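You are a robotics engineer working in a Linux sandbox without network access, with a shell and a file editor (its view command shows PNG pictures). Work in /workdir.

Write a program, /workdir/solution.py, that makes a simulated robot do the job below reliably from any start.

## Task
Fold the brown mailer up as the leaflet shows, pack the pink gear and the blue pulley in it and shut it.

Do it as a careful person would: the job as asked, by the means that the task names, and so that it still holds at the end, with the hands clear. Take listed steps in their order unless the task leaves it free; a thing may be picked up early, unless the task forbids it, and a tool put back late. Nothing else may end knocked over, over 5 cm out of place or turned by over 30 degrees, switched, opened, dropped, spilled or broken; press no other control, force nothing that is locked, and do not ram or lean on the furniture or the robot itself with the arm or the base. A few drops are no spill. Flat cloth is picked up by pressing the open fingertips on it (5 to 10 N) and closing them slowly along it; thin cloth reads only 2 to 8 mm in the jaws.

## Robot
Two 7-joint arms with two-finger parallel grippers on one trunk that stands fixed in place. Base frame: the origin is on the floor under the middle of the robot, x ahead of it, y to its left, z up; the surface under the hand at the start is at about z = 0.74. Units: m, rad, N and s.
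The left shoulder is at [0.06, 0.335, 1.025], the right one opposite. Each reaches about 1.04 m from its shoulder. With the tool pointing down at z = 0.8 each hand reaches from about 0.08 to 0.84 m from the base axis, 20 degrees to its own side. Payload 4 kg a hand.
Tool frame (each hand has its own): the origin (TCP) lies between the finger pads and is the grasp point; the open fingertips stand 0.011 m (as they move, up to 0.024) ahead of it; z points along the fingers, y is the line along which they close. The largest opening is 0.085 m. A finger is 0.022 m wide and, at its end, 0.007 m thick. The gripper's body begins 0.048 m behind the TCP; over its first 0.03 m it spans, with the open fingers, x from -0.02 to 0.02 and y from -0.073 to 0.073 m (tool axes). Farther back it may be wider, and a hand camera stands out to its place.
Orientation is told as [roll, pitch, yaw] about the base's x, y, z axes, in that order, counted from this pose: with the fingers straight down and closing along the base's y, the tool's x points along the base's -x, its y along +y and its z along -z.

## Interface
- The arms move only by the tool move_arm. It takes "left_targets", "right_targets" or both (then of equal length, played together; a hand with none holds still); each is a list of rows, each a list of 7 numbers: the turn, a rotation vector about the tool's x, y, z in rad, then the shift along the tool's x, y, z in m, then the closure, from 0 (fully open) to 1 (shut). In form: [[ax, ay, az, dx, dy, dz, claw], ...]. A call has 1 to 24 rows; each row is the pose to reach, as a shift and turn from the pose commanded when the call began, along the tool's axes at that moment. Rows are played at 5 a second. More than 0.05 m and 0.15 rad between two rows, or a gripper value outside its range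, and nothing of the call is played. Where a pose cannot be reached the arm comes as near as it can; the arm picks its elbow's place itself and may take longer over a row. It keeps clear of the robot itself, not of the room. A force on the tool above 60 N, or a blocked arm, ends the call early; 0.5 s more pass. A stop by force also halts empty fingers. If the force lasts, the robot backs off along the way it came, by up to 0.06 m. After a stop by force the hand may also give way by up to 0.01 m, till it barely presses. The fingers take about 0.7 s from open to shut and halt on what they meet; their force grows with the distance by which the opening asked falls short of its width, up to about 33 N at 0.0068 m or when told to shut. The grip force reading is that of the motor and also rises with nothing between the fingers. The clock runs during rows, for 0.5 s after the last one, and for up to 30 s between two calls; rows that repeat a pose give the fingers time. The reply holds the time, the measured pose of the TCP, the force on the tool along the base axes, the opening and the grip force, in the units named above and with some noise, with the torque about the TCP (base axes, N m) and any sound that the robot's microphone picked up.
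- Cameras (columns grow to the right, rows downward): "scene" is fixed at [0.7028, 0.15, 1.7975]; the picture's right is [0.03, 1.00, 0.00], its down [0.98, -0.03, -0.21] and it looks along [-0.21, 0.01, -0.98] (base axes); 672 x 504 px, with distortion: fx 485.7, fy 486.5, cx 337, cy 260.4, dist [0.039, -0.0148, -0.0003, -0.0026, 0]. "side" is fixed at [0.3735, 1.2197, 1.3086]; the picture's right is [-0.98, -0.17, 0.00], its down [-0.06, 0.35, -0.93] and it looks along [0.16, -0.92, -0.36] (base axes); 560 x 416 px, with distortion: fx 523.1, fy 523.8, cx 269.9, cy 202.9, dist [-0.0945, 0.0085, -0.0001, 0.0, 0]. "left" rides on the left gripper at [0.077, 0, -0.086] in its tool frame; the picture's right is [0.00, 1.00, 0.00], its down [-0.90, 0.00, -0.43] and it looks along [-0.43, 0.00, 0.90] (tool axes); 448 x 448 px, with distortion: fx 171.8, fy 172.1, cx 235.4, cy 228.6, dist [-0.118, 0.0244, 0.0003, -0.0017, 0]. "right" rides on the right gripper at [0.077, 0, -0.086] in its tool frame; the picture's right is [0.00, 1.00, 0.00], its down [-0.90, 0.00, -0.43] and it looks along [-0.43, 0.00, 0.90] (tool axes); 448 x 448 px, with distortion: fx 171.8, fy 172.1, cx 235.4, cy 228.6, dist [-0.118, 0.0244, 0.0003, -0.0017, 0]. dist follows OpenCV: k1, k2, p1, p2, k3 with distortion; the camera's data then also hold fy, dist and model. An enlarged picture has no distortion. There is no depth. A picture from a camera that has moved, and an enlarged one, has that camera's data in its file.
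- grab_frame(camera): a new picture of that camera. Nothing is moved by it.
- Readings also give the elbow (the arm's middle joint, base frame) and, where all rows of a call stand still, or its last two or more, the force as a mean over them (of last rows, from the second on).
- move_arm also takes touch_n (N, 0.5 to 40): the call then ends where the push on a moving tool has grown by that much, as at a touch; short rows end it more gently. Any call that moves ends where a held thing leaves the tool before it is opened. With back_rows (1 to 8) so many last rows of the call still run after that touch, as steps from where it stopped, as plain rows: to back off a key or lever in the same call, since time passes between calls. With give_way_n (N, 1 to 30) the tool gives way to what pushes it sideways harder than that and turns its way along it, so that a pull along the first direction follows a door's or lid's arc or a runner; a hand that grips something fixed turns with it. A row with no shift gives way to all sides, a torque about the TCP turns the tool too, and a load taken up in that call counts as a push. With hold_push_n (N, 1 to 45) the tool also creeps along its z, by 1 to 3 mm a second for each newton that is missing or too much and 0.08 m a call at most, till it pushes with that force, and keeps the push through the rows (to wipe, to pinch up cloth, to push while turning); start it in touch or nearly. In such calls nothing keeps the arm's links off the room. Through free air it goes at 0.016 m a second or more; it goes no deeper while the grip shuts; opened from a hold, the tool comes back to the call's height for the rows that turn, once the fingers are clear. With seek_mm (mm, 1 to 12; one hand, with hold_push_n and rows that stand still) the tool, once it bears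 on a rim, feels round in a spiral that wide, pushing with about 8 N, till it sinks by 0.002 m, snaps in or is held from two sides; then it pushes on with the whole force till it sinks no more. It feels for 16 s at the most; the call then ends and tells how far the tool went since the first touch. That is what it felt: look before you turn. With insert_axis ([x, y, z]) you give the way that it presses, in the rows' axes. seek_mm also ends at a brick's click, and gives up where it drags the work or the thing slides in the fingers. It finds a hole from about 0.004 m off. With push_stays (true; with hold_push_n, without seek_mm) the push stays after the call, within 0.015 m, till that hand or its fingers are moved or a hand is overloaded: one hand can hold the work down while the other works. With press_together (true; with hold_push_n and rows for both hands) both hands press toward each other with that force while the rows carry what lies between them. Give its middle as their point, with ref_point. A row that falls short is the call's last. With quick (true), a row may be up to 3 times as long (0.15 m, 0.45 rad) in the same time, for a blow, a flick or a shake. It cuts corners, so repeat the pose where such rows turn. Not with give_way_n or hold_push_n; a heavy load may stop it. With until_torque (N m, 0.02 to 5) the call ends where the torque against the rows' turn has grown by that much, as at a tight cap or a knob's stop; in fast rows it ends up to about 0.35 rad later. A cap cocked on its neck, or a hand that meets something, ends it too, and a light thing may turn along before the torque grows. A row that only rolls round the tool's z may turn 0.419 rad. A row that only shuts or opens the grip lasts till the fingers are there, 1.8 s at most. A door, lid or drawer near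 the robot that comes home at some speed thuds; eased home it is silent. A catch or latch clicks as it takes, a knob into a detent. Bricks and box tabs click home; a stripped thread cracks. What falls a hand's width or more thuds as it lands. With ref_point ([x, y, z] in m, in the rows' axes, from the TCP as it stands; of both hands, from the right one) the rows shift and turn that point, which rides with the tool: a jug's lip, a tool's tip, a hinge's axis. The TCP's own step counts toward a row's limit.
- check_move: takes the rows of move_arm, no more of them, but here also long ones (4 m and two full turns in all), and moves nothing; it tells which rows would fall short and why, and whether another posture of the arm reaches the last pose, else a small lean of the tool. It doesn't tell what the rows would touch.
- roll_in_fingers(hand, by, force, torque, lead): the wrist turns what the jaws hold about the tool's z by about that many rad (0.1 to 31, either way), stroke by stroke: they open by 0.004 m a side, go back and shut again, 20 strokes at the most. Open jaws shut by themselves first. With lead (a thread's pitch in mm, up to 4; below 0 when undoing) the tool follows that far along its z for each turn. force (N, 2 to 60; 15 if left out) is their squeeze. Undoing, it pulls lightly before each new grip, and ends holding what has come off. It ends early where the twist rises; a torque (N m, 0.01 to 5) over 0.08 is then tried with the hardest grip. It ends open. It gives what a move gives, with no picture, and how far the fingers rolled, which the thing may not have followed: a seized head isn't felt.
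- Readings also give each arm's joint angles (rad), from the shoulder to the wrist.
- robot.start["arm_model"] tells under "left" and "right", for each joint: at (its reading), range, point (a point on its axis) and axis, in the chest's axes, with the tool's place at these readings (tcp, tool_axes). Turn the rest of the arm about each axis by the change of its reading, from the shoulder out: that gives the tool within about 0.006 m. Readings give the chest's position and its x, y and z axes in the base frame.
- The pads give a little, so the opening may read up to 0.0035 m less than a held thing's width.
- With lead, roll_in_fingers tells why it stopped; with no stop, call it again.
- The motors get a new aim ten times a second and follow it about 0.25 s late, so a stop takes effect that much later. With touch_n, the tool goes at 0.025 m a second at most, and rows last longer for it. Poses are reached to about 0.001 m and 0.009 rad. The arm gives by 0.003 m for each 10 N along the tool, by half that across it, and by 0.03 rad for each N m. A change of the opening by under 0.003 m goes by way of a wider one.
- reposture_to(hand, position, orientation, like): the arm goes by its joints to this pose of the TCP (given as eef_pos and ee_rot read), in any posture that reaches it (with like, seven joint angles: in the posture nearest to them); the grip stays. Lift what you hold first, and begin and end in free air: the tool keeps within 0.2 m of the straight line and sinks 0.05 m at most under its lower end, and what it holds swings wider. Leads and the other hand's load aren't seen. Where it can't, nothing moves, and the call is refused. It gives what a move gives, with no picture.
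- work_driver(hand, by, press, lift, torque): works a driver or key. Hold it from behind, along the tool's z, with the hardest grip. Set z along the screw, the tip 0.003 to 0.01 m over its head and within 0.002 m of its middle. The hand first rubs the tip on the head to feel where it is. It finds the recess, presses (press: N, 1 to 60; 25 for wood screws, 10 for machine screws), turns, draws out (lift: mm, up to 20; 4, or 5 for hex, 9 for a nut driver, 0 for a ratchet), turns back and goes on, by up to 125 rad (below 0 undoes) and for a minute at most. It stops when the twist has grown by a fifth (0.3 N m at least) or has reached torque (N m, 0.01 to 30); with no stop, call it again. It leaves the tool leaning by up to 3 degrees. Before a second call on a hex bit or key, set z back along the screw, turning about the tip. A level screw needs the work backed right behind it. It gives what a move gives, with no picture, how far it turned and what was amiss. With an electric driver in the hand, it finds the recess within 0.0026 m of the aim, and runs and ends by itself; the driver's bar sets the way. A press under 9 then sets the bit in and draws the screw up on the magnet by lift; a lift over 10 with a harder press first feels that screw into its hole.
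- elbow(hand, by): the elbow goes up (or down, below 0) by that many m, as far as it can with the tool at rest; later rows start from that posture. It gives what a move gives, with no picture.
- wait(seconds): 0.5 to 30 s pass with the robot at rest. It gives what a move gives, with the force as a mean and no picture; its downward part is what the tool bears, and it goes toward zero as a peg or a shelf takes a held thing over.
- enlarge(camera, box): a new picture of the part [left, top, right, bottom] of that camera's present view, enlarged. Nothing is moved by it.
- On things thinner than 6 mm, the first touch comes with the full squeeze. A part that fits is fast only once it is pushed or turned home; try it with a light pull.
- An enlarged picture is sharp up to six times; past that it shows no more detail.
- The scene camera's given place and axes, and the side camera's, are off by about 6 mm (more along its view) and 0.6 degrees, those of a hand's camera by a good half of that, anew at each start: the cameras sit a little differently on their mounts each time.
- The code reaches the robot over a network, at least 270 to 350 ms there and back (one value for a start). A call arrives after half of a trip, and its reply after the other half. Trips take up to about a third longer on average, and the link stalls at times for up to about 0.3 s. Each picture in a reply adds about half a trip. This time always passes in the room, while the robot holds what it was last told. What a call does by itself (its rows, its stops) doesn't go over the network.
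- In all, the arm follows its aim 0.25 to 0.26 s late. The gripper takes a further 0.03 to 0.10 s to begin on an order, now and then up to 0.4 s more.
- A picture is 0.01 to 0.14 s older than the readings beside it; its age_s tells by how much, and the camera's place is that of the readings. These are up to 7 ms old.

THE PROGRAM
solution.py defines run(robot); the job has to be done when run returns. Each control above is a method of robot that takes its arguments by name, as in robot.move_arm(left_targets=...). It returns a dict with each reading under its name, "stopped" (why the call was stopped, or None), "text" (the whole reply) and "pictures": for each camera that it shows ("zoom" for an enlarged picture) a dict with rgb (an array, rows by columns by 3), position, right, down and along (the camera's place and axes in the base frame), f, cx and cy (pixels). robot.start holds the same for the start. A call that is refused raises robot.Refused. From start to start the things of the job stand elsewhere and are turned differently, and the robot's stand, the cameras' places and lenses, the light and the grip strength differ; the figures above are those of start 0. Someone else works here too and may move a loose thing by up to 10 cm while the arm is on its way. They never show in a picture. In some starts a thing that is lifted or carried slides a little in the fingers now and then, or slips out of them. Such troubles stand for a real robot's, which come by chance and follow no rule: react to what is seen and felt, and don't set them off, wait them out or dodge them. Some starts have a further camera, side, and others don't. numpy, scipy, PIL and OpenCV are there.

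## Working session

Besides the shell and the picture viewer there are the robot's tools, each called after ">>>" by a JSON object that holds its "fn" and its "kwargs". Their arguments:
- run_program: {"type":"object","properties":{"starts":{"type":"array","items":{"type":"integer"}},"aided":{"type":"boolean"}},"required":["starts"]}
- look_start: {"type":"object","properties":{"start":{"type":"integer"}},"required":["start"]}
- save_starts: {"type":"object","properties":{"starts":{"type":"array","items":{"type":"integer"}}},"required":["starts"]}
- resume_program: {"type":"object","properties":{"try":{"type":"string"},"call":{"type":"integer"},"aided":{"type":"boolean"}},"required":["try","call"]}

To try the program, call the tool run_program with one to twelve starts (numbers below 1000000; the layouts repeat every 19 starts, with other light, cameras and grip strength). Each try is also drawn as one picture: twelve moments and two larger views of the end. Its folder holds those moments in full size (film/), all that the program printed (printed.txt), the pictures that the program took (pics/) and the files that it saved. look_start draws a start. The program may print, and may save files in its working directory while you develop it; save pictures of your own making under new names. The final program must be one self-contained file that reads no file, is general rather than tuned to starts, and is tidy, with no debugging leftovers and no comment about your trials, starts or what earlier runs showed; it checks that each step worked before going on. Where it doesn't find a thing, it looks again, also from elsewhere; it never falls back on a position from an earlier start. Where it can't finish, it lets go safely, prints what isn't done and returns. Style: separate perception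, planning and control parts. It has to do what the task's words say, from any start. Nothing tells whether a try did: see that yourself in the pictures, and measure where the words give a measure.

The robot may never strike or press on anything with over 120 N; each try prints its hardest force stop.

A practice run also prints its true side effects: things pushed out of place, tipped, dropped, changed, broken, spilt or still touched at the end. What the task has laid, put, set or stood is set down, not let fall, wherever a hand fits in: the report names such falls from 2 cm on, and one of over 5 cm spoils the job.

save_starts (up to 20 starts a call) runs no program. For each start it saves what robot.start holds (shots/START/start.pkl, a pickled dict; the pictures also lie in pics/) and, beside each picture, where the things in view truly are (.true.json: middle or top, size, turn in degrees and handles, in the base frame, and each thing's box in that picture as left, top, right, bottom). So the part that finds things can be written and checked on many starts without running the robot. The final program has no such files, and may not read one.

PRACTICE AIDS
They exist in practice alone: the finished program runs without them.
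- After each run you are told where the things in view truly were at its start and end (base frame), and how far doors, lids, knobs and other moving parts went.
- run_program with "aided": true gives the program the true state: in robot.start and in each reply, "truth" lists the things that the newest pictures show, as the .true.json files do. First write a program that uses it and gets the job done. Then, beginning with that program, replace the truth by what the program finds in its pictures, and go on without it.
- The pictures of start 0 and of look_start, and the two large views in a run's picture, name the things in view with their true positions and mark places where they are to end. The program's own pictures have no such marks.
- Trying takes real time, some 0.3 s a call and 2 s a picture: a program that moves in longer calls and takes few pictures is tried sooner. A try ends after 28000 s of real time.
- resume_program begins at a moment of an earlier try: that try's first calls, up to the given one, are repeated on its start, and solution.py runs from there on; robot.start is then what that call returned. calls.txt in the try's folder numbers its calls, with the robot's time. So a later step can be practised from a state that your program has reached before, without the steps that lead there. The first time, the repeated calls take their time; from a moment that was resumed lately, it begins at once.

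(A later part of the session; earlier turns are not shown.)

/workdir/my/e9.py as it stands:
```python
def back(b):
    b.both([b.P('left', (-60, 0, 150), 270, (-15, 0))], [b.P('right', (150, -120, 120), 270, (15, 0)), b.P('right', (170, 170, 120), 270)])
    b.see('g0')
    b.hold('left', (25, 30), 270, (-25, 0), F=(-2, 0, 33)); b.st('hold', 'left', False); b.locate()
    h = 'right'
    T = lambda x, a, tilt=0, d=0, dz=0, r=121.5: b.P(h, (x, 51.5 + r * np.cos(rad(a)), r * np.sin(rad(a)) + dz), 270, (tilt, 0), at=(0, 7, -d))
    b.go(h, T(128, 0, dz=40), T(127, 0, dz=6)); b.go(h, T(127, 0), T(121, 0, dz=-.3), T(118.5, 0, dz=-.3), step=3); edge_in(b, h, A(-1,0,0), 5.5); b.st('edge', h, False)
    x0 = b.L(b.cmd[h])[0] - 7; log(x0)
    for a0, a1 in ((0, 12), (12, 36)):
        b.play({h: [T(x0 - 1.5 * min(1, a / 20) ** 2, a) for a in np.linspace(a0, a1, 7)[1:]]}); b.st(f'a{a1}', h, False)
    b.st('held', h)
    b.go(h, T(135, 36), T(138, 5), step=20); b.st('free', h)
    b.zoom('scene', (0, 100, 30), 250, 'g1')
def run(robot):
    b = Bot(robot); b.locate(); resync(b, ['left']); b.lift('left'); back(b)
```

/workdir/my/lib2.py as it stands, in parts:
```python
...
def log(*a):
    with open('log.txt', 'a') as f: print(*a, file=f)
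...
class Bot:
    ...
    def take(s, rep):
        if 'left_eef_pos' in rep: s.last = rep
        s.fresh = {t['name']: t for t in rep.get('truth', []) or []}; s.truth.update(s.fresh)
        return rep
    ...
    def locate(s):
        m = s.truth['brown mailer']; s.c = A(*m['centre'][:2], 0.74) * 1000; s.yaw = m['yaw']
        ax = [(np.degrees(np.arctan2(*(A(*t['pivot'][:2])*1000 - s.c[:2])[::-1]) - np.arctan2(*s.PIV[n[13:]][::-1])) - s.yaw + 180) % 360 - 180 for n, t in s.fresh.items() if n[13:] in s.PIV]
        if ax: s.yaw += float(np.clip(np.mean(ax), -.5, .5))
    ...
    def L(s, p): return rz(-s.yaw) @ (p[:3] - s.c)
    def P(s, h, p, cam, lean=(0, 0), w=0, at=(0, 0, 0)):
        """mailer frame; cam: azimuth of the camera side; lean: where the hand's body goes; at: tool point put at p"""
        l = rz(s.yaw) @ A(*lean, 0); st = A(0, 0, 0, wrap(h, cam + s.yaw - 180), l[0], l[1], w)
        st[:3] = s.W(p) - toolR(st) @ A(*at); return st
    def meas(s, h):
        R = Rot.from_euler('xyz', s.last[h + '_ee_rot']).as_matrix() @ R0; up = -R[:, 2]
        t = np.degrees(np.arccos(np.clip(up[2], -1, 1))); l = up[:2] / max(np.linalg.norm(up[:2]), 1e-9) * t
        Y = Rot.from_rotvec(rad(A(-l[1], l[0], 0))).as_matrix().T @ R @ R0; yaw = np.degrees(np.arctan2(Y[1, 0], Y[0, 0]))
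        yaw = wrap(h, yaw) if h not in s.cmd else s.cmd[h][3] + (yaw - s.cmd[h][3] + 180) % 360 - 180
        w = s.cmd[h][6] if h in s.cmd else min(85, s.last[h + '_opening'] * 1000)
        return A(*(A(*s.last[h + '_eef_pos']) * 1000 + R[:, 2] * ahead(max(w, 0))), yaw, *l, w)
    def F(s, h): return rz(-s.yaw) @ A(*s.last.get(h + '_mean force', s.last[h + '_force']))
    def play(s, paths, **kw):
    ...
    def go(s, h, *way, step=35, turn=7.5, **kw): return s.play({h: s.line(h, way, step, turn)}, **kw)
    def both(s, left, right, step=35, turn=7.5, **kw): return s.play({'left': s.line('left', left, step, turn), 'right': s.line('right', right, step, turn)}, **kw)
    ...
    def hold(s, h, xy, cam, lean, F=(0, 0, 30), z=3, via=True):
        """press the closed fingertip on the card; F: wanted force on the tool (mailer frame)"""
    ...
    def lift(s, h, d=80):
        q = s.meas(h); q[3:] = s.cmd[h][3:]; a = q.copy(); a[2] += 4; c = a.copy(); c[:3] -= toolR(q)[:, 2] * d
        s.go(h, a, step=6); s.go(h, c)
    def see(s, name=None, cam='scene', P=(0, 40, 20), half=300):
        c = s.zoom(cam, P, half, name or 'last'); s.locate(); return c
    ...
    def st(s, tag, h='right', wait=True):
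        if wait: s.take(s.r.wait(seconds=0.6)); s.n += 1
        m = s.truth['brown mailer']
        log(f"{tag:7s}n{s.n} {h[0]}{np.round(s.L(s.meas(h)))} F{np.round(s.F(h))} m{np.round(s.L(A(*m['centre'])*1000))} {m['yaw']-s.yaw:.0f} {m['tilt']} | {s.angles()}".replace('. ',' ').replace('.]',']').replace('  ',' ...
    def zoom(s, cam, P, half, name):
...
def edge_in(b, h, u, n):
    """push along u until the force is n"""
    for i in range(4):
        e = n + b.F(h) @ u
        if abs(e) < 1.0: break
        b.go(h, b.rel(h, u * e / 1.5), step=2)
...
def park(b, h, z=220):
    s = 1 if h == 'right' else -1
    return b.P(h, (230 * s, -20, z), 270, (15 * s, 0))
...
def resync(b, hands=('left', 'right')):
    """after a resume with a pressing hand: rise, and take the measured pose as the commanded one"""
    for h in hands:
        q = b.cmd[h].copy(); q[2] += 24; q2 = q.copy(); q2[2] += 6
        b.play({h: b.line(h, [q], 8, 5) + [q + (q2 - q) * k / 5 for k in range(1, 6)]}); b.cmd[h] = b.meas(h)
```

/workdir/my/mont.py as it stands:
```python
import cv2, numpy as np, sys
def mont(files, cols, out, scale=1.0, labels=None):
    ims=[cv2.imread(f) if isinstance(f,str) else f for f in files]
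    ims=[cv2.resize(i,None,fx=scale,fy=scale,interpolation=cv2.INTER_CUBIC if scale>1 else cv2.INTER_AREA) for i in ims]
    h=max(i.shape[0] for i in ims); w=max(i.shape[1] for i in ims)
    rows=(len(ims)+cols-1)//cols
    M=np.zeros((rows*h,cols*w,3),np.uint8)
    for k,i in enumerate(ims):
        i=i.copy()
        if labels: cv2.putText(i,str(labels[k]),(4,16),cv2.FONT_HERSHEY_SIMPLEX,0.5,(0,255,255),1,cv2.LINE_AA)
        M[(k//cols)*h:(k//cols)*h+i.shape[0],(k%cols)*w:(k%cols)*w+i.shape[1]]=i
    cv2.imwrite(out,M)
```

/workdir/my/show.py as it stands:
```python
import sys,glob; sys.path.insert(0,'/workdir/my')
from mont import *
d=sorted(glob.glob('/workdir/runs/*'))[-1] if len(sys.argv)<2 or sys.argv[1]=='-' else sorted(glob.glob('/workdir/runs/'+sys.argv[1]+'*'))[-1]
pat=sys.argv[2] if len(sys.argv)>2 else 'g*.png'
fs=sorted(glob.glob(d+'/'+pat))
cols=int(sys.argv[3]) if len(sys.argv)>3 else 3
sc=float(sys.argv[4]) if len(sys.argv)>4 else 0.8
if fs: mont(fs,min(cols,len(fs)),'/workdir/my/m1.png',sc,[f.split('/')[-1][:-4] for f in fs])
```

>>> {"fn": "resume_program", "kwargs": {"try": "021_start2", "call": 52, "aided": true}}

```text
start 2: the program ran to its end; ended at 196 s after 23 calls; force stops 0; side effects: mailer is still touched; picture: runs/026_start2/film.png
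truly, at the start (base frame, m): brown mailer middle [0.406, 0.007, 0.741], turned -94.0 degrees; pink gear middle [0.58, 0.185, 0.748], turned -122.0 degrees; brown mailer inside top [0.41, 0.006, 0.743], turned -94.0 degrees; blue pulley middle [0.69, -0.21, 0.748], turned 51.0 degrees; brown mailer right inner wall middle [0.393, -0.179, 0.741], turned to -0.0 degrees (shut 90.0, open 0.0); brown mailer right wall top middle [0.395, -0.146, 0.741], turned to -0.0 degrees (shut 90.0, open 0.0); brown mailer right back ear middle [0.479, -0.106, 0.741], turned to 0.0 degrees (shut 90.0, open 0.0); brown mailer right outer wall middle [0.398, -0.112, 0.741], turned to -0.0 degrees (shut 90.0, open 0.0); brown mailer right lid wing middle [0.561, -0.104, 0.741], turned to 0.0 degrees (shut 90.0, open 0.0); refill coil middle [0.53, -0.455, 0.761], turned -90.0 degrees; brown mailer left inner wall middle [0.419, 0.192, 0.741], turned to -0.0 degrees (shut 90.0, open 0.0); brown mailer left wall top middle [0.417, 0.159, 0.741], turned to -0.0 degrees (shut 90.0, open 0.0); brown mailer left back ear middle [0.494, 0.108, 0.741], turned to 0.0 degrees (shut 90.0, open 0.0); humidity meter middle [0.38, -0.44, 0.748], turned -90.0 degrees; heat sink middle [0.48, 0.335, 0.746], turned -93.0 degrees; brown mailer left outer wall middle [0.414, 0.125, 0.741], turned to -0.0 degrees (shut 90.0, open 0.0)
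truly, at the end (base frame, m): brown mailer middle [0.403, 0.008, 0.741], turned -94.0 degrees; pink gear middle [0.58, 0.185, 0.748], turned -122.0 degrees; brown mailer inside top [0.407, 0.008, 0.743], turned -94.0 degrees; blue pulley middle [0.69, -0.21, 0.748], turned 51.0 degrees; brown mailer right lid wing middle [0.558, -0.102, 0.742], turned to 0.0 degrees (shut 90.0, open 0.0); brown mailer back wall middle [0.485, 0.003, 0.741], turned to 0.0 degrees (shut 90.0, open 0.0); brown mailer front wall middle [0.346, 0.012, 0.771], turned to 79.3 degrees (shut 90.0, open 0.0); brown mailer right back ear middle [0.476, -0.105, 0.742], turned to 0.1 degrees (shut 90.0, open 0.0); brown mailer right outer wall middle [0.395, -0.11, 0.742], turned to 0.0 degrees (shut 90.0, open 0.0); brown mailer right front ear middle [0.339, -0.095, 0.77], turned to -0.3 degrees (shut 90.0, open 0.0); brown mailer left back ear middle [0.491, 0.11, 0.742], turned to 0.0 degrees (shut 90.0, open 0.0); brown mailer lid middle [0.565, -0.003, 0.742], turned to -0.0 degrees (shut 90.0, open 0.0); brown mailer left outer wall middle [0.412, 0.127, 0.742], turned to 0.0 degrees (shut 90.0, open 0.0); brown mailer right wall top middle [0.392, -0.144, 0.742], turned to -0.0 degrees (shut 90.0, open 0.0); brown mailer left front ear middle [0.354, 0.12, 0.77], turned to -0.3 degrees (shut 90.0, open 0.0); brown mailer tuck flap middle [0.642, -0.009, 0.742], turned to 0.0 degrees (shut 90.0, open 0.0)
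truly, parts that move: brown mailer right inner wall turns from 90 (shut) to 0 (open) degrees: -0 at the start, -0 to -0 on the way, -0 at the end; brown mailer right wall top turns from 90 (shut) to 0 (open) degrees: -0 at the start, -0 to -0 on the way, -0 at the end; brown mailer right back ear turns from 90 (shut) to 0 (open) degrees: 0 at the start, 0 to 0.1 on the way, 0.1 at the end; brown mailer right outer wall turns from 90 (shut) to 0 (open) degrees: -0 at the start, -0 to 0.1 on the way, 0 at the end; brown mailer right lid wing turns from 90 (shut) to 0 (open) degrees: 0 at the start, -0.1 to 0 on the way, 0 at the end; brown mailer left inner wall turns from 90 (shut) to 0 (open) degrees: -0 at the start, -0 to -0 on the way, -0 at the end; brown mailer left wall top turns from 90 (shut) to 0 (open) degrees: -0 at the start, -0 to -0 on the way, -0 at the end; brown mailer left back ear turns from 90 (shut) to 0 (open) degrees: 0 at the start, 0 to 0 on the way, 0 at the end
```

```bash
cd /workdir && cat $(ls -d runs/* | tail -1)/log.txt
```

```text
  hold [25. 30.  6.] [25. 31.  3.] [-4.  0. 28.] [ 0.   0.9 -0.7  1.9  0.6  0.3  2.2]
hold n11 l[25 31 3] F[-2 1 30] m[0 0 1] 0 0 | fw=79
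edge n17 r[119 175 3] F[3 -1 7] m[0 0 1] 0 0 | fw=79
110.92472238023879
a12 n18 r[116 170 25] F[-1 -0 -1] m[0 0 1] 0 0 | fw=79
a36 n19 r[116 150 72] F[-1 0 -0] m[0 0 1] 0 0 | fw=79
held n20 r[115 150 71] F[-0 -0 -0] m[0 0 1] 0 0 | fw=79
free n22 r[144 173 10] F[0 -0 -0] m[0 0 1] 0 0 | fw=79
```

```bash
cd /workdir && cat > my/e11.py <<'EOF'
def run(robot):
    b = Bot(robot); b.locate(); h='right'; resync(b, ['right'])
    def t(tag): log(tag, b.L(b.meas(h)), b.F(h))
    T = lambda x, z, y=173: b.P(h, (x, y, z), 270, at=(0, 7, 0))
    b.go(h, T(132, 30), T(132, 10)); b.go(h, T(132, 0), step=2); t('z0')
    b.go(h, T(132, -2), step=2); t('z-2'); b.go(h, T(126, -.5), step=2); t('126')
    for x in (122, 120, 118, 116, 113): b.go(h, T(x, -.5), step=1); t(x)
    b.go(h, T(113, 10), T(150, 30)); 
    b.zoom('right', b.L(b.cmd[h]), 40, 'g1'); b.zoom('side', b.L(b.cmd[h]), 50, 'g2')
EOF
cat my/lib2.py my/e11.py > solution.py; tail -3 runs/026_start2/calls.txt
```

```text
73 194.0 s move_arm
74 195.4 s wait
75 195.7 s enlarge
```

>>> {"fn": "resume_program", "kwargs": {"try": "026_start2", "call": 75, "aided": true}}

```text
start 2: the program ran to its end; ended at 215 s after 15 calls; force stops 0; side effects: mailer is still touched; picture: runs/027_start2/film.png
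truly, at the start (base frame, m): brown mailer middle [0.406, 0.007, 0.741], turned -94.0 degrees; pink gear middle [0.58, 0.185, 0.748], turned -122.0 degrees; brown mailer inside top [0.41, 0.006, 0.743], turned -94.0 degrees; blue pulley middle [0.69, -0.21, 0.748], turned 51.0 degrees; brown mailer right inner wall middle [0.393, -0.179, 0.741], turned to -0.0 degrees (shut 90.0, open 0.0); brown mailer right wall top middle [0.395, -0.146, 0.741], turned to -0.0 degrees (shut 90.0, open 0.0); brown mailer right back ear middle [0.479, -0.106, 0.741], turned to 0.0 degrees (shut 90.0, open 0.0); brown mailer right outer wall middle [0.398, -0.112, 0.741], turned to -0.0 degrees (shut 90.0, open 0.0); brown mailer right lid wing middle [0.561, -0.104, 0.741], turned to 0.0 degrees (shut 90.0, open 0.0); refill coil middle [0.53, -0.455, 0.761], turned -90.0 degrees; brown mailer left inner wall middle [0.419, 0.192, 0.741], turned to -0.0 degrees (shut 90.0, open 0.0); brown mailer left wall top middle [0.417, 0.159, 0.741], turned to -0.0 degrees (shut 90.0, open 0.0); brown mailer left back ear middle [0.494, 0.108, 0.741], turned to 0.0 degrees (shut 90.0, open 0.0); humidity meter middle [0.38, -0.44, 0.748], turned -90.0 degrees; heat sink middle [0.48, 0.335, 0.746], turned -93.0 degrees; brown mailer left outer wall middle [0.414, 0.125, 0.741], turned to -0.0 degrees (shut 90.0, open 0.0)
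truly, at the end (base frame, m): brown mailer middle [0.402, 0.009, 0.741], turned -92.0 degrees; pink gear middle [0.58, 0.185, 0.748], turned -122.0 degrees; brown mailer inside top [0.406, 0.009, 0.743], turned -92.0 degrees; blue pulley middle [0.69, -0.21, 0.748], turned 51.0 degrees; brown mailer back wall middle [0.484, 0.006, 0.742], turned to 0.3 degrees (shut 90.0, open 0.0); brown mailer right lid wing middle [0.56, -0.097, 0.742], turned to -0.6 degrees (shut 90.0, open 0.0); brown mailer front wall middle [0.345, 0.011, 0.771], turned to 79.3 degrees (shut 90.0, open 0.0); brown mailer right back ear middle [0.478, -0.102, 0.742], turned to 0.1 degrees (shut 90.0, open 0.0); brown mailer right outer wall middle [0.397, -0.11, 0.742], turned to 0.1 degrees (shut 90.0, open 0.0); brown mailer right front ear middle [0.34, -0.096, 0.77], turned to -0.3 degrees (shut 90.0, open 0.0); brown mailer left back ear middle [0.486, 0.113, 0.742], turned to 0.0 degrees (shut 90.0, open 0.0); brown mailer lid middle [0.564, 0.002, 0.742], turned to 0.2 degrees (shut 90.0, open 0.0); brown mailer left outer wall middle [0.406, 0.128, 0.742], turned to 0.0 degrees (shut 90.0, open 0.0); brown mailer right wall top middle [0.395, -0.144, 0.742], turned to -0.0 degrees (shut 90.0, open 0.0); brown mailer left front ear middle [0.349, 0.119, 0.77], turned to -0.3 degrees (shut 90.0, open 0.0); brown mailer left wall top middle [0.408, 0.162, 0.742], turned to -0.0 degrees (shut 90.0, open 0.0)
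truly, parts that move: brown mailer right inner wall turns from 90 (shut) to 0 (open) degrees: -0 at the start, -0 to -0 on the way, -0 at the end; brown mailer right wall top turns from 90 (shut) to 0 (open) degrees: -0 at the start, -0 to -0 on the way, -0 at the end; brown mailer right back ear turns from 90 (shut) to 0 (open) degrees: 0 at the start, 0 to 0.1 on the way, 0.1 at the end; brown mailer right outer wall turns from 90 (shut) to 0 (open) degrees: -0 at the start, -0 to 0.1 on the way, 0.1 at the end; brown mailer right lid wing turns from 90 (shut) to 0 (open) degrees: 0 at the start, -0.6 to 0 on the way, -0.6 at the end; brown mailer left inner wall turns from 90 (shut) to 0 (open) degrees: -0 at the start, -0 to -0 on the way, -0 at the end; brown mailer left wall top turns from 90 (shut) to 0 (open) degrees: -0 at the start, -0 to -0 on the way, -0 at the end; brown mailer left back ear turns from 90 (shut) to 0 (open) degrees: 0 at the start, 0 to 0 on the way, 0 at the end
```

```bash
cd /workdir && cat $(ls -d runs/* | tail -1)/log.txt;  python3 my/show.py - 'g*.png' 2 0.7
```

```text
z0 [138.9 172.9   0.2] [-0.8  0.5  1.5]
z-2 [138.8 173.    0.2] [ 0.6 -1.3  3.6]
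126 [134.2 173.2   0.3] [1.6 1.1 0. ]
122 [134.  173.    0.2] [ 6.4 -1.3  0.2]
120 [132.7 173.3   0.1] [8.8 0.4 1.9]
118 [131.2 174.    0.3] [8.8 0.3 1.5]
116 [129.7 174.3   0.3] [10.   0.7  2.4]
113 [127.8 175.    0.2] [11.   2.5  2.9]
```

View /workdir/my/m1.png

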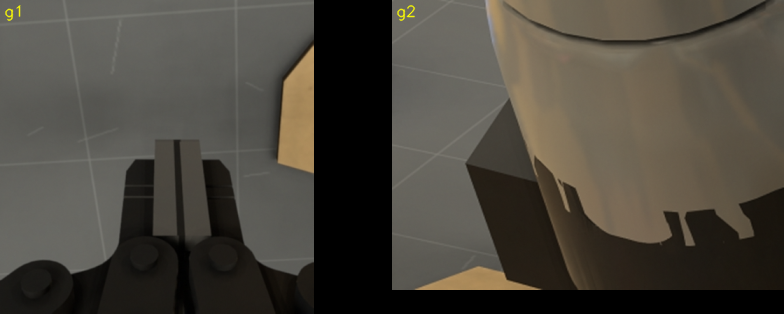

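```bash
cd /workdir && sed -i "s/at=(0, 7, -d)/at=(0, 13, -d)/; s/\[0\] - 7; log/[0] - 13; log/" my/e9.py; cat my/lib2.py my/e9.py > solution.py
```

```text
(no output)
```

>>> {"fn": "resume_program", "kwargs": {"try": "021_start2", "call": 52, "aided": true}}

```text
start 2: the program ran to its end; ended at 191 s after 19 calls; force stops 0; side effects: mailer is still touched; picture: runs/028_start2/film.png
truly, at the start (base frame, m): brown mailer middle [0.406, 0.007, 0.741], turned -94.0 degrees; pink gear middle [0.58, 0.185, 0.748], turned -122.0 degrees; brown mailer inside top [0.41, 0.006, 0.743], turned -94.0 degrees; blue pulley middle [0.69, -0.21, 0.748], turned 51.0 degrees; brown mailer right inner wall middle [0.393, -0.179, 0.741], turned to -0.0 degrees (shut 90.0, open 0.0); brown mailer right wall top middle [0.395, -0.146, 0.741], turned to -0.0 degrees (shut 90.0, open 0.0); brown mailer right back ear middle [0.479, -0.106, 0.741], turned to 0.0 degrees (shut 90.0, open 0.0); brown mailer right outer wall middle [0.398, -0.112, 0.741], turned to -0.0 degrees (shut 90.0, open 0.0); brown mailer right lid wing middle [0.561, -0.104, 0.741], turned to 0.0 degrees (shut 90.0, open 0.0); refill coil middle [0.53, -0.455, 0.761], turned -90.0 degrees; brown mailer left inner wall middle [0.419, 0.192, 0.741], turned to -0.0 degrees (shut 90.0, open 0.0); brown mailer left wall top middle [0.417, 0.159, 0.741], turned to -0.0 degrees (shut 90.0, open 0.0); brown mailer left back ear middle [0.494, 0.108, 0.741], turned to 0.0 degrees (shut 90.0, open 0.0); humidity meter middle [0.38, -0.44, 0.748], turned -90.0 degrees; heat sink middle [0.48, 0.335, 0.746], turned -93.0 degrees; brown mailer left outer wall middle [0.414, 0.125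, 0.741], turned to -0.0 degrees (shut 90.0, open 0.0)
truly, at the end (base frame, m): brown mailer middle [0.403, 0.009, 0.741], turned -94.0 degrees; pink gear middle [0.58, 0.185, 0.748], turned -122.0 degrees; brown mailer inside top [0.407, 0.008, 0.743], turned -94.0 degrees; blue pulley middle [0.69, -0.21, 0.748], turned 51.0 degrees; brown mailer back wall middle [0.485, 0.003, 0.741], turned to 0.0 degrees (shut 90.0, open 0.0); brown mailer right lid wing middle [0.558, -0.102, 0.742], turned to 1.9 degrees (shut 90.0, open 0.0); brown mailer front wall middle [0.346, 0.013, 0.771], turned to 79.3 degrees (shut 90.0, open 0.0); brown mailer right back ear middle [0.476, -0.104, 0.742], turned to 0.1 degrees (shut 90.0, open 0.0); brown mailer right outer wall middle [0.394, -0.11, 0.742], turned to 0.0 degrees (shut 90.0, open 0.0); brown mailer right front ear middle [0.338, -0.095, 0.77], turned to -0.3 degrees (shut 90.0, open 0.0); brown mailer left back ear middle [0.491, 0.11, 0.742], turned to 0.0 degrees (shut 90.0, open 0.0); brown mailer lid middle [0.565, -0.003, 0.742], turned to 0.1 degrees (shut 90.0, open 0.0); brown mailer left outer wall middle [0.411, 0.127, 0.742], turned to 0.0 degrees (shut 90.0, open 0.0); brown mailer right wall top middle [0.392, -0.144, 0.742], turned to -0.0 degrees (shut 90.0, open 0.0); brown mailer left front ear middle [0.353, 0.12, 0.77], turned to -0.3 degrees (shut 90.0, open 0.0); brown mailer tuck flap middle [0.641, -0.008, 0.742], turned to 0.0 degrees (shut 90.0, open 0.0)
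truly, parts that move: brown mailer right inner wall turns from 90 (shut) to 0 (open) degrees: -0 at the start, -0 to -0 on the way, -0 at the end; brown mailer right wall top turns from 90 (shut) to 0 (open) degrees: -0 at the start, -0 to -0 on the way, -0 at the end; brown mailer right back ear turns from 90 (shut) to 0 (open) degrees: 0 at the start, 0 to 0.1 on the way, 0.1 at the end; brown mailer right outer wall turns from 90 (shut) to 0 (open) degrees: -0 at the start, -0 to 0.1 on the way, 0 at the end; brown mailer right lid wing turns from 90 (shut) to 0 (open) degrees: 0 at the start, 0 to 17.4 on the way, 1.9 at the end; brown mailer left inner wall turns from 90 (shut) to 0 (open) degrees: -0 at the start, -0 to -0 on the way, -0 at the end; brown mailer left wall top turns from 90 (shut) to 0 (open) degrees: -0 at the start, -0 to -0 on the way, -0 at the end; brown mailer left back ear turns from 90 (shut) to 0 (open) degrees: 0 at the start, 0 to 0 on the way, 0 at the end
```

```bash
cd /workdir && cat $(ls -d runs/* | tail -1)/log.txt
```

```text
  hold [24. 31.  6.] [24. 31.  3.] [-3.  1. 26.] [ 0.   0.9 -0.7  1.9  0.6  0.3  2.2]
hold n11 l[24 31 3] F[-3 1 31] m[0 0 1] -0 0 | fw=79
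edge n13 r[135 174 0] F[6 1 3] m[0 0 1] -0 0 | fw=79
118.50000000000003
a12 n14 r[133 171 24] F[3 1 0] m[0 0 1] -0 0 | bw=3 fw=79 rlw=17
a36 n15 r[130 150 71] F[0 -0 -0] m[0 0 1] -0 0 | fw=79
held n16 r[129 150 71] F[-0 0 0] m[0 0 1] -0 0 | fw=79
free n18 r[149 173 11] F[0 0 -0] m[0 0 1] -0 0 | fw=79
```

```bash
cd /workdir && cat > my/e9.py <<'EOF'
def back(b):
    b.both([b.P('left', (-120, 0, 150), 270, (-30, 0))], [b.P('right', (150, -120, 150), 270, (15, 0)), b.P('right', (150, 100, 150), 180, (10, 0)), b.P('right', (30, 260, 100), 90, (0, -5))])
    b.see('g0')
    b.hold('left', (-72, 0), 270, (-38, 0), F=(-7, -2, 24)); b.st('hold', 'left', False); b.locate()
    h = 'right'; X = -10
    T = lambda r, a, tilt=-5, d=0: b.P(h, (X, 51.5 + r * np.cos(rad(a)), r * np.sin(rad(a))), 90, (0, tilt), at=(-11, 0, -d))
    b.go(h, T(223, 10), T(220, 2)); b.go(h, T(220, 0), T(214.5, -.1), T(212, -.1), step=3); edge_in(b, h, A(0,-1,0), 4.5); b.st('edge', h, False)
    r0 = b.L(b.cmd[h])[1] - 11 - 51.5; log(r0, np.round(A(*b.last['right_joint angles']),1))
    for a0, a1 in ((0, 8), (8, 20), (20, 38)):
        b.play({h: [T(r0 - 1.3 * min(1, a / 20) ** 2, a) for a in np.linspace(a0, a1, 6)[1:]]}); b.st(f'a{a1}', h, False)
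    b.st('held', h)
    b.go(h, T(228, 37), T(224, 25), T(222, 8), step=20); b.st('free', h)
def run(robot):
    b = Bot(robot); b.locate(); resync(b, ['left']); b.lift('left'); back(b)
EOF
cat my/lib2.py my/e9.py > solution.py
```

```text
(no output)
```

>>> {"fn": "resume_program", "kwargs": {"try": "021_start2", "call": 52, "aided": true}}

```text
start 2: the program ran to its end; ended at 193 s after 18 calls; force stops 0; side effects: mailer is still touched; picture: runs/029_start2/film.png
truly, at the start (base frame, m): brown mailer middle [0.406, 0.007, 0.741], turned -94.0 degrees; pink gear middle [0.58, 0.185, 0.748], turned -122.0 degrees; brown mailer inside top [0.41, 0.006, 0.743], turned -94.0 degrees; blue pulley middle [0.69, -0.21, 0.748], turned 51.0 degrees; brown mailer right inner wall middle [0.393, -0.179, 0.741], turned to -0.0 degrees (shut 90.0, open 0.0); brown mailer right wall top middle [0.395, -0.146, 0.741], turned to -0.0 degrees (shut 90.0, open 0.0); brown mailer right back ear middle [0.479, -0.106, 0.741], turned to 0.0 degrees (shut 90.0, open 0.0); brown mailer right outer wall middle [0.398, -0.112, 0.741], turned to -0.0 degrees (shut 90.0, open 0.0); brown mailer right lid wing middle [0.561, -0.104, 0.741], turned to 0.0 degrees (shut 90.0, open 0.0); refill coil middle [0.53, -0.455, 0.761], turned -90.0 degrees; brown mailer left inner wall middle [0.419, 0.192, 0.741], turned to -0.0 degrees (shut 90.0, open 0.0); brown mailer left wall top middle [0.417, 0.159, 0.741], turned to -0.0 degrees (shut 90.0, open 0.0); brown mailer left back ear middle [0.494, 0.108, 0.741], turned to 0.0 degrees (shut 90.0, open 0.0); humidity meter middle [0.38, -0.44, 0.748], turned -90.0 degrees; heat sink middle [0.48, 0.335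, 0.746], turned -93.0 degrees; brown mailer left outer wall middle [0.414, 0.125, 0.741], turned to -0.0 degrees (shut 90.0, open 0.0)
truly, at the end (base frame, m): brown mailer middle [0.403, 0.007, 0.741], turned -94.0 degrees; pink gear middle [0.58, 0.185, 0.748], turned -122.0 degrees; brown mailer inside top [0.407, 0.007, 0.743], turned -94.0 degrees; blue pulley middle [0.69, -0.21, 0.748], turned 51.0 degrees; brown mailer left outer wall middle [0.412, 0.126, 0.742], turned to 0.1 degrees (shut 90.0, open 0.0); brown mailer left front ear middle [0.354, 0.119, 0.77], turned to -0.3 degrees (shut 90.0, open 0.0); brown mailer left wall top middle [0.415, 0.159, 0.742], turned to -0.0 degrees (shut 90.0, open 0.0); brown mailer tuck flap middle [0.641, -0.012, 0.742], turned to 0.8 degrees (shut 90.0, open 0.0); brown mailer left back ear middle [0.491, 0.108, 0.742], turned to 0.0 degrees (shut 90.0, open 0.0); brown mailer left inner wall middle [0.417, 0.192, 0.742], turned to -0.0 degrees (shut 90.0, open 0.0); brown mailer front wall middle [0.346, 0.011, 0.771], turned to 79.3 degrees (shut 90.0, open 0.0); brown mailer back wall middle [0.485, 0.001, 0.742], turned to 0.9 degrees (shut 90.0, open 0.0); brown mailer lid middle [0.565, -0.006, 0.742], turned to -1.5 degrees (shut 90.0, open 0.0); brown mailer left lid wing middle [0.572, 0.093, 0.742], turned to -0.0 degrees (shut 90.0, open 0.0); brown mailer right lid wing middle [0.557, -0.105, 0.742], turned to -0.0 degrees (shut 90.0, open 0.0); leaflet middle [0.877, -0.019, 0.873], turned -99.0 degrees
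truly, parts that move: brown mailer right inner wall turns from 90 (shut) to 0 (open) degrees: -0 at the start, -0 to -0 on the way, -0 at the end; brown mailer right wall top turns from 90 (shut) to 0 (open) degrees: -0 at the start, -0 to -0 on the way, -0 at the end; brown mailer right back ear turns from 90 (shut) to 0 (open) degrees: 0 at the start, 0 to 0.1 on the way, 0.1 at the end; brown mailer right outer wall turns from 90 (shut) to 0 (open) degrees: -0 at the start, -0 to 0.1 on the way, 0 at the end; brown mailer right lid wing turns from 90 (shut) to 0 (open) degrees: 0 at the start, 0 to 0 on the way, -0 at the end; brown mailer left inner wall turns from 90 (shut) to 0 (open) degrees: -0 at the start, -0 to -0 on the way, -0 at the end; brown mailer left wall top turns from 90 (shut) to 0 (open) degrees: -0 at the start, -0 to -0 on the way, -0 at the end; brown mailer left back ear turns from 90 (shut) to 0 (open) degrees: 0 at the start, 0 to 0 on the way, 0 at the end
```

```bash
cd /workdir && cat $(ls -d runs/* | tail -1)/log.txt
```

```text
  hold [-72.   0.   7.] [-72.   0.   4.] [-7.  0. 22.] [-0.5  1.1 -0.9  2.1  0.6  0.2  2.6]
hold n10 l[-72 0 4] F[-7 0 22] m[-0 1 1] 0 0 | fw=79
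edge n12 r[-11 277 2] F[-0 5 1] m[0 -1 1] 0 0 | fw=79
211.95781878462617 [ 0.5  1.2  0.1  0.8 -0.   1.1 -0.6]
a8  n13 r[-11 275 32] F[1 3 -0] m[1 -1 1] 0 0 | bw=5 fw=79 l=5
a20 n14 r[-10 263 74] F[1 4 1] m[1 -1 1] 0 0 | bw=11 fw=79 l=11 tf=4
a38 n15 r[-10 228 131] F[-1 0 0] m[1 -1 1] 0 0 | fw=79
held n16 r[-10 228 131] F[-0 -0 -0] m[1 -1 1] 0 0 | fw=79
free n18 r[-12 282 33] F[0 -0 -0] m[1 -1 1] 0 0 | fw=79
```

```bash
cd /workdir && cat >> my/lib2.py <<'EOF'
def ear(b, s, f, wall, top=122, rho=32, v=28, lean=0):
    """s: +1 right; f: -1 front, +1 back; wall: the wall's angle"""
    h = 'right' if s > 0 else 'left'; up = A(0, f * np.cos(rad(wall)), np.sin(rad(wall))); inw = A(0, -f * np.sin(rad(wall)), np.cos(rad(wall))); out = A(s, 0, 0)
    def T(be, rho=rho, v=v, gap=14.5):
        e = out * np.cos(rad(be)) + inw * np.sin(rad(be)); n = inw * np.cos(rad(be)) - out * np.sin(rad(be))
        return b.P(h, A(85 * s, 51.5 * f, 1.5) + up * v + e * rho - n * gap, 270, (s * lean, f * (90 - wall)))
    b.go(h, T(0, v=100, gap=24), T(0, gap=24))
    b.go(h, *[T(a) for a in np.linspace(0, top, 9)], step=9); b.take(b.r.wait(seconds=3)); b.st('ear', h, False)
    b.go(h, T(top - 25), T(65, gap=20), T(65, gap=20, v=90), step=15); b.st(' free', h, False)
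EOF
cat > my/e12.py <<'EOF'
def side_pry(b, s):
    h = 'right' if s > 0 else 'left'
    T = lambda r, a, tilt=0, d=0, dz=0: b.P(h, (s * (88.2 + r * np.cos(rad(a))), 0, r * np.sin(rad(a)) + dz), 270, (s * tilt, 0), at=(0, 13 * s, -d))
    b.go(h, T(138, 0, dz=50), T(136, 0, dz=8)); b.go(h, T(136, 0), T(128, 0, dz=-.3), step=3); edge_in(b, h, A(-s, 0, 0), 4); b.st('edge', h, False)
    r0 = s * b.L(b.cmd[h])[0] - 13 - 88.2; log(r0)
    for a0, a1 in ((0, 8), (8, 20), (20, 36)):
        b.play({h: [T(r0 - 1.2 * min(1, a / 18) ** 2, a) for a in np.linspace(a0, a1, 5)[1:]]}); b.st(f'a{a1}', h, False)
    b.go(h, T(142, 35), T(142, 10), step=20); b.st('free', h)
def run(robot):
    b = Bot(robot); b.locate(); resync(b, ['left']); b.lift('left')
    b.both([b.P('left', (-70, 0, 130), 270, (-25, 0))], [b.P('right', (130, -100, 130), 270)])
    b.see('g0'); b.hold('left', (-10, 5), 270, (-25, 0), F=(0, 0, 25)); b.locate()
    ear(b, 1, -1, 79); b.see('g1', P=(100, 0, 30), half=170)
    side_pry(b, 1)
EOF
cat my/lib2.py my/e12.py > solution.py
```

```text
(no output)
```

>>> {"fn": "resume_program", "kwargs": {"try": "021_start2", "call": 52, "aided": true}}

```text
start 2: the program ran to its end; ended at 206 s after 26 calls; force stops 0; side effects: mailer is still touched; picture: runs/030_start2/film.png
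truly, at the start (base frame, m): brown mailer middle [0.406, 0.007, 0.741], turned -94.0 degrees; pink gear middle [0.58, 0.185, 0.748], turned -122.0 degrees; brown mailer inside top [0.41, 0.006, 0.743], turned -94.0 degrees; blue pulley middle [0.69, -0.21, 0.748], turned 51.0 degrees; brown mailer right inner wall middle [0.393, -0.179, 0.741], turned to -0.0 degrees (shut 90.0, open 0.0); brown mailer right wall top middle [0.395, -0.146, 0.741], turned to -0.0 degrees (shut 90.0, open 0.0); brown mailer right back ear middle [0.479, -0.106, 0.741], turned to 0.0 degrees (shut 90.0, open 0.0); brown mailer right outer wall middle [0.398, -0.112, 0.741], turned to -0.0 degrees (shut 90.0, open 0.0); brown mailer right lid wing middle [0.561, -0.104, 0.741], turned to 0.0 degrees (shut 90.0, open 0.0); refill coil middle [0.53, -0.455, 0.761], turned -90.0 degrees; brown mailer left inner wall middle [0.419, 0.192, 0.741], turned to -0.0 degrees (shut 90.0, open 0.0); brown mailer left wall top middle [0.417, 0.159, 0.741], turned to -0.0 degrees (shut 90.0, open 0.0); brown mailer left back ear middle [0.494, 0.108, 0.741], turned to 0.0 degrees (shut 90.0, open 0.0); humidity meter middle [0.38, -0.44, 0.748], turned -90.0 degrees; heat sink middle [0.48, 0.335, 0.746], turned -93.0 degrees; brown mailer left outer wall middle [0.414, 0.125, 0.741], turned to -0.0 degrees (shut 90.0, open 0.0)
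truly, at the end (base frame, m): brown mailer middle [0.406, 0.011, 0.741], turned -93.0 degrees; pink gear middle [0.58, 0.185, 0.748], turned -122.0 degrees; brown mailer inside top [0.41, 0.011, 0.743], turned -93.0 degrees; blue pulley middle [0.69, -0.21, 0.748], turned 51.0 degrees; brown mailer front wall middle [0.346, 0.015, 0.771], turned to 74.0 degrees (shut 90.0, open 0.0); brown mailer right inner wall middle [0.395, -0.174, 0.743], turned to 0.3 degrees (shut 90.0, open 0.0); brown mailer back wall middle [0.488, 0.007, 0.741], turned to 0.0 degrees (shut 90.0, open 0.0); brown mailer right wall top middle [0.397, -0.141, 0.742], turned to 0.1 degrees (shut 90.0, open 0.0); brown mailer left outer wall middle [0.412, 0.13, 0.742], turned to 0.1 degrees (shut 90.0, open 0.0); brown mailer left front ear middle [0.352, 0.122, 0.769], turned to -0.3 degrees (shut 90.0, open 0.0); brown mailer left back ear middle [0.492, 0.114, 0.742], turned to 0.1 degrees (shut 90.0, open 0.0); brown mailer right front ear middle [0.361, -0.08, 0.775], turned to 67.8 degrees (shut 90.0, open 0.0); brown mailer right outer wall middle [0.399, -0.108, 0.742], turned to 0.7 degrees (shut 90.0, open 0.0); brown mailer left wall top middle [0.414, 0.164, 0.742], turned to -0.0 degrees (shut 90.0, open 0.0); brown mailer right back ear middle [0.48, -0.101, 0.742], turned to 0.1 degrees (shut 90.0, open 0.0); brown mailer lid middle [0.568, 0.002, 0.742], turned to -0.0 degrees (shut 90.0, open 0.0)
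truly, parts that move: brown mailer right inner wall turns from 90 (shut) to 0 (open) degrees: -0 at the start, -0 to 10.2 on the way, 0.3 at the end; brown mailer right wall top turns from 90 (shut) to 0 (open) degrees: -0 at the start, -0 to 10.7 on the way, 0.1 at the end; brown mailer right back ear turns from 90 (shut) to 0 (open) degrees: 0 at the start, 0 to 0.1 on the way, 0.1 at the end; brown mailer right outer wall turns from 90 (shut) to 0 (open) degrees: -0 at the start, -0 to 8 on the way, 0.7 at the end; brown mailer right lid wing turns from 90 (shut) to 0 (open) degrees: 0 at the start, 0 to 0 on the way, 0 at the end; brown mailer left inner wall turns from 90 (shut) to 0 (open) degrees: -0 at the start, -0 to -0 on the way, -0 at the end; brown mailer left wall top turns from 90 (shut) to 0 (open) degrees: -0 at the start, -0 to -0 on the way, -0 at the end; brown mailer left back ear turns from 90 (shut) to 0 (open) degrees: 0 at the start, 0 to 0.1 on the way, 0.1 at the end
```

```bash
cd /workdir && cat $(ls -d runs/* | tail -1)/log.txt; tail -12 $(ls -d runs/* | tail -1)/calls.txt | tr '\n' ';'
```

```text
  hold [-10.   6.   6.] [-11.   6.   3.] [-2.  0. 22.] [-0.1  0.9 -0.7  2.   0.6  0.2  2.2]
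ear n12 r[80 -23 36] F[1 0 0] m[-4 3 1] 1 0 | fw=77 rfe=122
 free n13 r[116 -48 94] F[-0 1 -0] m[-4 3 1] 1 0 | fw=74 rfe=68
edge n20 r[225 1 0] F[3 0 4] m[1 0 1] 0 0 | fw=74 rfe=68
122.67323051931108
a8  n21 r[223 1 16] F[4 1 1] m[1 0 1] 0 0 | fw=74 rfe=68 riw=4 row=3 rwt=4
a20 n22 r[216 -0 41] F[2 -0 -0] m[1 0 1] 0 0 | fw=74 rfe=68 riw=10 row=8 rwt=11
a36 n23 r[198 -0 71] F[-0 -1 0] m[1 0 1] 0 0 | fw=74 rfe=68
free n25 r[239 1 24] F[0 -0 -0] m[1 0 1] 0 0 | fw=74 rfe=68
67 189.3 s enlarge;68 191.5 s move_arm;69 193.5 s move_arm;70 194.6 s move_arm;71 195.6 s move_arm;72 196.6 s move_arm;73 197.7 s move_arm;74 199.3 s move_arm;75 201.0 s move_arm;76 202.6 s move_arm;77 204.7 s move_arm;78 206.1 s wait;
```

```bash
cd /workdir && cat >> my/lib2.py <<'EOF'
def spin(b, h, yaw):
    q = b.cmd[h].copy(); q[3] = yaw; b.go(h, q, turn=22 if np.hypot(q[4], q[5]) < 1e-6 else 7.5)
def wallpose(b, h, X, a, w, v=31, dz=0):
    return b.P(h, (X, -51.5 - v * np.cos(rad(a)), 1.5 + v * np.sin(rad(a)) + dz), 180 if h == 'left' else 0, (0, a - 90), w)
def clamp(b, h, X, a):
    q = wallpose(b, h, X, 90, 0, v=170); q2 = q.copy(); q2[3] = b.cmd[h][3]
    b.go(h, q2); spin(b, h, q[3])
    b.go(h, wallpose(b, h, X, a, 36, v=80)); b.go(h, wallpose(b, h, X, a, 36), step=8)
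    b.go(h, wallpose(b, h, X, a, 0)); b.go(h, wallpose(b, h, X, 90, 0), turn=4); b.st('clamp', h, False); log(b.last[h + '_opening'])
EOF
cat > my/e13.py <<'EOF'
def roll(b, s, X0):
    h = 'right' if s > 0 else 'left'; o = 'left' if s > 0 else 'right'
    E = lambda x, z, tilt: b.P(h, (s * x, 0, z), 270, (s * tilt, 0), at=(0, 13 * s, 0))
    C = lambda x, z, w: b.P(h, (s * x, 0, z), 270, (0, 0), w)
    b.both([wallpose(b, o, X0, 90, 0, dz=35)], [E(240, 60, 45), E(232, 22, 45)], step=20); b.st('lifted', h, False)
    b.go(h, E(200, 22, 45), step=8); b.go(o, wallpose(b, o, X0, 90, 0, dz=-2), step=8); b.st('down', h, False)
    A_ = lambda a: E(88.2 + 110 * np.cos(rad(a)), 110 * np.sin(rad(a)), 45 - max(0, a - 30) * .7)
    b.go(h, *[A_(a) for a in (20, 30, 40, 50, 60)], step=12); b.st('a60', h, False)
    b.go(h, *[A_(a) for a in (70, 80, 90)], step=10); b.st('a90', h, False)
    b.go(h, C(85, 104, 0), C(70, 95, 0), step=8); b.st('p45', h, False)
    b.go(h, C(60, 80, 0), C(55, 66, 0), step=8); b.st('p90', h, False); b.zoom(h, (s * 70, 0, 40), 90, 'g2'); b.see(P=(s * 100, 0, 30), half=150)
    b.go(h, C(73, 66, 52), step=4); b.st('open', h, False)
    b.go(h, C(73, 45, 52), step=5); b.st('z45', h, False)
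    b.go(h, C(73, 28, 52), step=5); b.st('z28', h, False)
    b.go(h, C(78, 26, 30), step=2); b.st('w30', h, False)
    rep = b.go(h, C(84.5, 24, 4), step=1.5); b.st('w4', h); log(b.last[h + '_opening'], rep['text'][-150:])
    b.go(h, C(84.5, 24, 30), step=2); b.st('open', h)
    b.go(h, C(84.5, 130, 30)); b.st('away', h); b.zoom(h, (s * 70, 0, 40), 90, 'g3'); b.see('g4', P=(s * 60, 0, 30), half=150)
def run(robot):
    b = Bot(robot); b.locate(); resync(b, ['left']); b.lift('left')
    b.both([park(b, 'left')], [park(b, 'right')]); b.see('g0', P=(100, 0, 30), half=150)
    clamp(b, 'left', -45, 74); roll(b, 1, -45)
EOF
cat my/lib2.py my/e13.py > solution.py
```

```text
(no output)
```

>>> {"fn": "resume_program", "kwargs": {"try": "030_start2", "call": 78, "aided": true}}

```text
start 2: the program ran to its end; ended at 263 s after 35 calls; force stops 0; side effects: mailer front is still touched; picture: runs/031_start2/film.png
truly, at the start (base frame, m): brown mailer middle [0.406, 0.007, 0.741], turned -94.0 degrees; pink gear middle [0.58, 0.185, 0.748], turned -122.0 degrees; brown mailer inside top [0.41, 0.006, 0.743], turned -94.0 degrees; blue pulley middle [0.69, -0.21, 0.748], turned 51.0 degrees; brown mailer right inner wall middle [0.393, -0.179, 0.741], turned to -0.0 degrees (shut 90.0, open 0.0); brown mailer right wall top middle [0.395, -0.146, 0.741], turned to -0.0 degrees (shut 90.0, open 0.0); brown mailer right back ear middle [0.479, -0.106, 0.741], turned to 0.0 degrees (shut 90.0, open 0.0); brown mailer right outer wall middle [0.398, -0.112, 0.741], turned to -0.0 degrees (shut 90.0, open 0.0); brown mailer right lid wing middle [0.561, -0.104, 0.741], turned to 0.0 degrees (shut 90.0, open 0.0); refill coil middle [0.53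, -0.455, 0.761], turned -90.0 degrees; brown mailer left inner wall middle [0.419, 0.192, 0.741], turned to -0.0 degrees (shut 90.0, open 0.0); brown mailer left wall top middle [0.417, 0.159, 0.741], turned to -0.0 degrees (shut 90.0, open 0.0); brown mailer left back ear middle [0.494, 0.108, 0.741], turned to 0.0 degrees (shut 90.0, open 0.0); humidity meter middle [0.38, -0.44, 0.748], turned -90.0 degrees; heat sink middle [0.48, 0.335, 0.746], turned -93.0 degrees; brown mailer left outer wall middle [0.414, 0.125, 0.741], turned to -0.0 degrees (shut 90.0, open 0.0)
truly, at the end (base frame, m): brown mailer middle [0.404, 0.011, 0.742], turned -94.0 degrees; pink gear middle [0.58, 0.185, 0.748], turned -122.0 degrees; brown mailer inside top [0.408, 0.01, 0.743], turned -94.0 degrees; blue pulley middle [0.69, -0.21, 0.748], turned 51.0 degrees; brown mailer front wall middle [0.353, 0.014, 0.772], turned to 89.8 degrees (shut 90.0, open 0.0); brown mailer left front ear middle [0.359, 0.121, 0.771], turned to -0.3 degrees (shut 90.0, open 0.0); brown mailer left outer wall middle [0.412, 0.129, 0.742], turned to 0.3 degrees (shut 90.0, open 0.0); brown mailer right front ear middle [0.368, -0.081, 0.771], turned to 67.9 degrees (shut 90.0, open 0.0); brown mailer left wall top middle [0.414, 0.163, 0.742], turned to -0.0 degrees (shut 90.0, open 0.0); brown mailer back wall middle [0.486, 0.006, 0.742], turned to -0.0 degrees (shut 90.0, open 0.0); brown mailer right outer wall middle [0.397, -0.108, 0.742], turned to 0.0 degrees (shut 90.0, open 0.0); brown mailer left back ear middle [0.491, 0.113, 0.742], turned to 0.3 degrees (shut 90.0, open 0.0); brown mailer left inner wall middle [0.416, 0.196, 0.742], turned to -0.0 degrees (shut 90.0, open 0.0);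 brown mailer right wall top middle [0.395, -0.142, 0.743], turned to 19.0 degrees (shut 90.0, open 0.0); brown mailer right inner wall middle [0.393, -0.173, 0.753], turned to -1.2 degrees (shut 90.0, open 0.0); brown mailer right back ear middle [0.478, -0.102, 0.742], turned to 0.1 degrees (shut 90.0, open 0.0)
truly, parts that move: brown mailer right inner wall turns from 90 (shut) to 0 (open) degrees: -0 at the start, -1.2 to 10.2 on the way, -1.2 at the end; brown mailer right wall top turns from 90 (shut) to 0 (open) degrees: -0 at the start, -0 to 19 on the way, 19 at the end; brown mailer right back ear turns from 90 (shut) to 0 (open) degrees: 0 at the start, 0 to 0.1 on the way, 0.1 at the end; brown mailer right outer wall turns from 90 (shut) to 0 (open) degrees: -0 at the start, -0 to 8.5 on the way, 0 at the end; brown mailer right lid wing turns from 90 (shut) to 0 (open) degrees: 0 at the start, 0 to 0 on the way, 0 at the end; brown mailer left inner wall turns from 90 (shut) to 0 (open) degrees: -0 at the start, -0 to -0 on the way, -0 at the end; brown mailer left wall top turns from 90 (shut) to 0 (open) degrees: -0 at the start, -0 to -0 on the way, -0 at the end; brown mailer left back ear turns from 90 (shut) to 0 (open) degrees: 0 at the start, 0 to 0.3 on the way, 0.3 at the end
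```

```bash
cd /workdir && cat $(ls -d runs/* | tail -1)/log.txt; python3 my/show.py - 'g*.png' 2 0.7
```

```text
clamp n12 l[-46 -52 33] F[-0 2 3] m[0 0 2] 0 0 | fw=90 rfe=68
0.0026
lifted n13 r[242 -1 12] F[0 0 0] m[0 0 29] 0 7 | fw=83 rfe=68
down n15 r[210 -0 13] F[0 -0 -1] m[0 0 1] 0 0 | fw=90 rfe=68 riw=6 row=8 rwt=7
a60 n16 r[156 0 90] F[1 -1 0] m[1 0 2] -1 0 | fw=90 rfe=68 rwt=19
a90 n17 r[102 0 109] F[1 -0 0] m[0 0 2] -1 0 | fw=90 rfe=68 rwt=19
p45 n18 r[71 0 95] F[0 -1 -0] m[0 0 2] -1 0 | fw=90 rfe=68 rwt=19
p90 n19 r[56 -0 65] F[-1 1 0] m[0 0 2] -1 0 | fw=90 rfe=68 rwt=19
open n23 r[74 0 66] F[0 -0 -0] m[0 0 2] -0 0 | fw=90 rfe=68 rwt=19
z45 n24 r[74 1 46] F[0 1 3] m[0 0 1] -0 0 | fw=90 rfe=69 rwt=19
z28 n25 r[74 -0 28] F[0 -0 -1] m[0 0 2] -0 0 | fw=90 rfe=81 rwt=19
w30 n26 r[79 1 26] F[0 -0 -0] m[0 0 2] 1 0 | fw=90 rfe=81 rwt=19
w4  n28 r[86 0 24] F[0 0 0] m[0 0 2] 1 0 | fw=90 rfe=89 rwt=19
0.0034 bout the tool's z of: [6.283, -1.745]
chest position: [-0.0002, 0.0001, 1.0248]
chest axes: [[1.0, 0.0, 0.0001], [0.0, 1.0, 0.0], [-0.0001, 0.0, 1.0]]
open n30 r[86 1 24] F[0 -0 0] m[0 0 2] 1 0 | fw=90 rfe=73 rwt=19
away n32 r[86 1 130] F[0 0 -0] m[0 0 2] -0 0 | fw=90 rfe=68 rwt=19
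```

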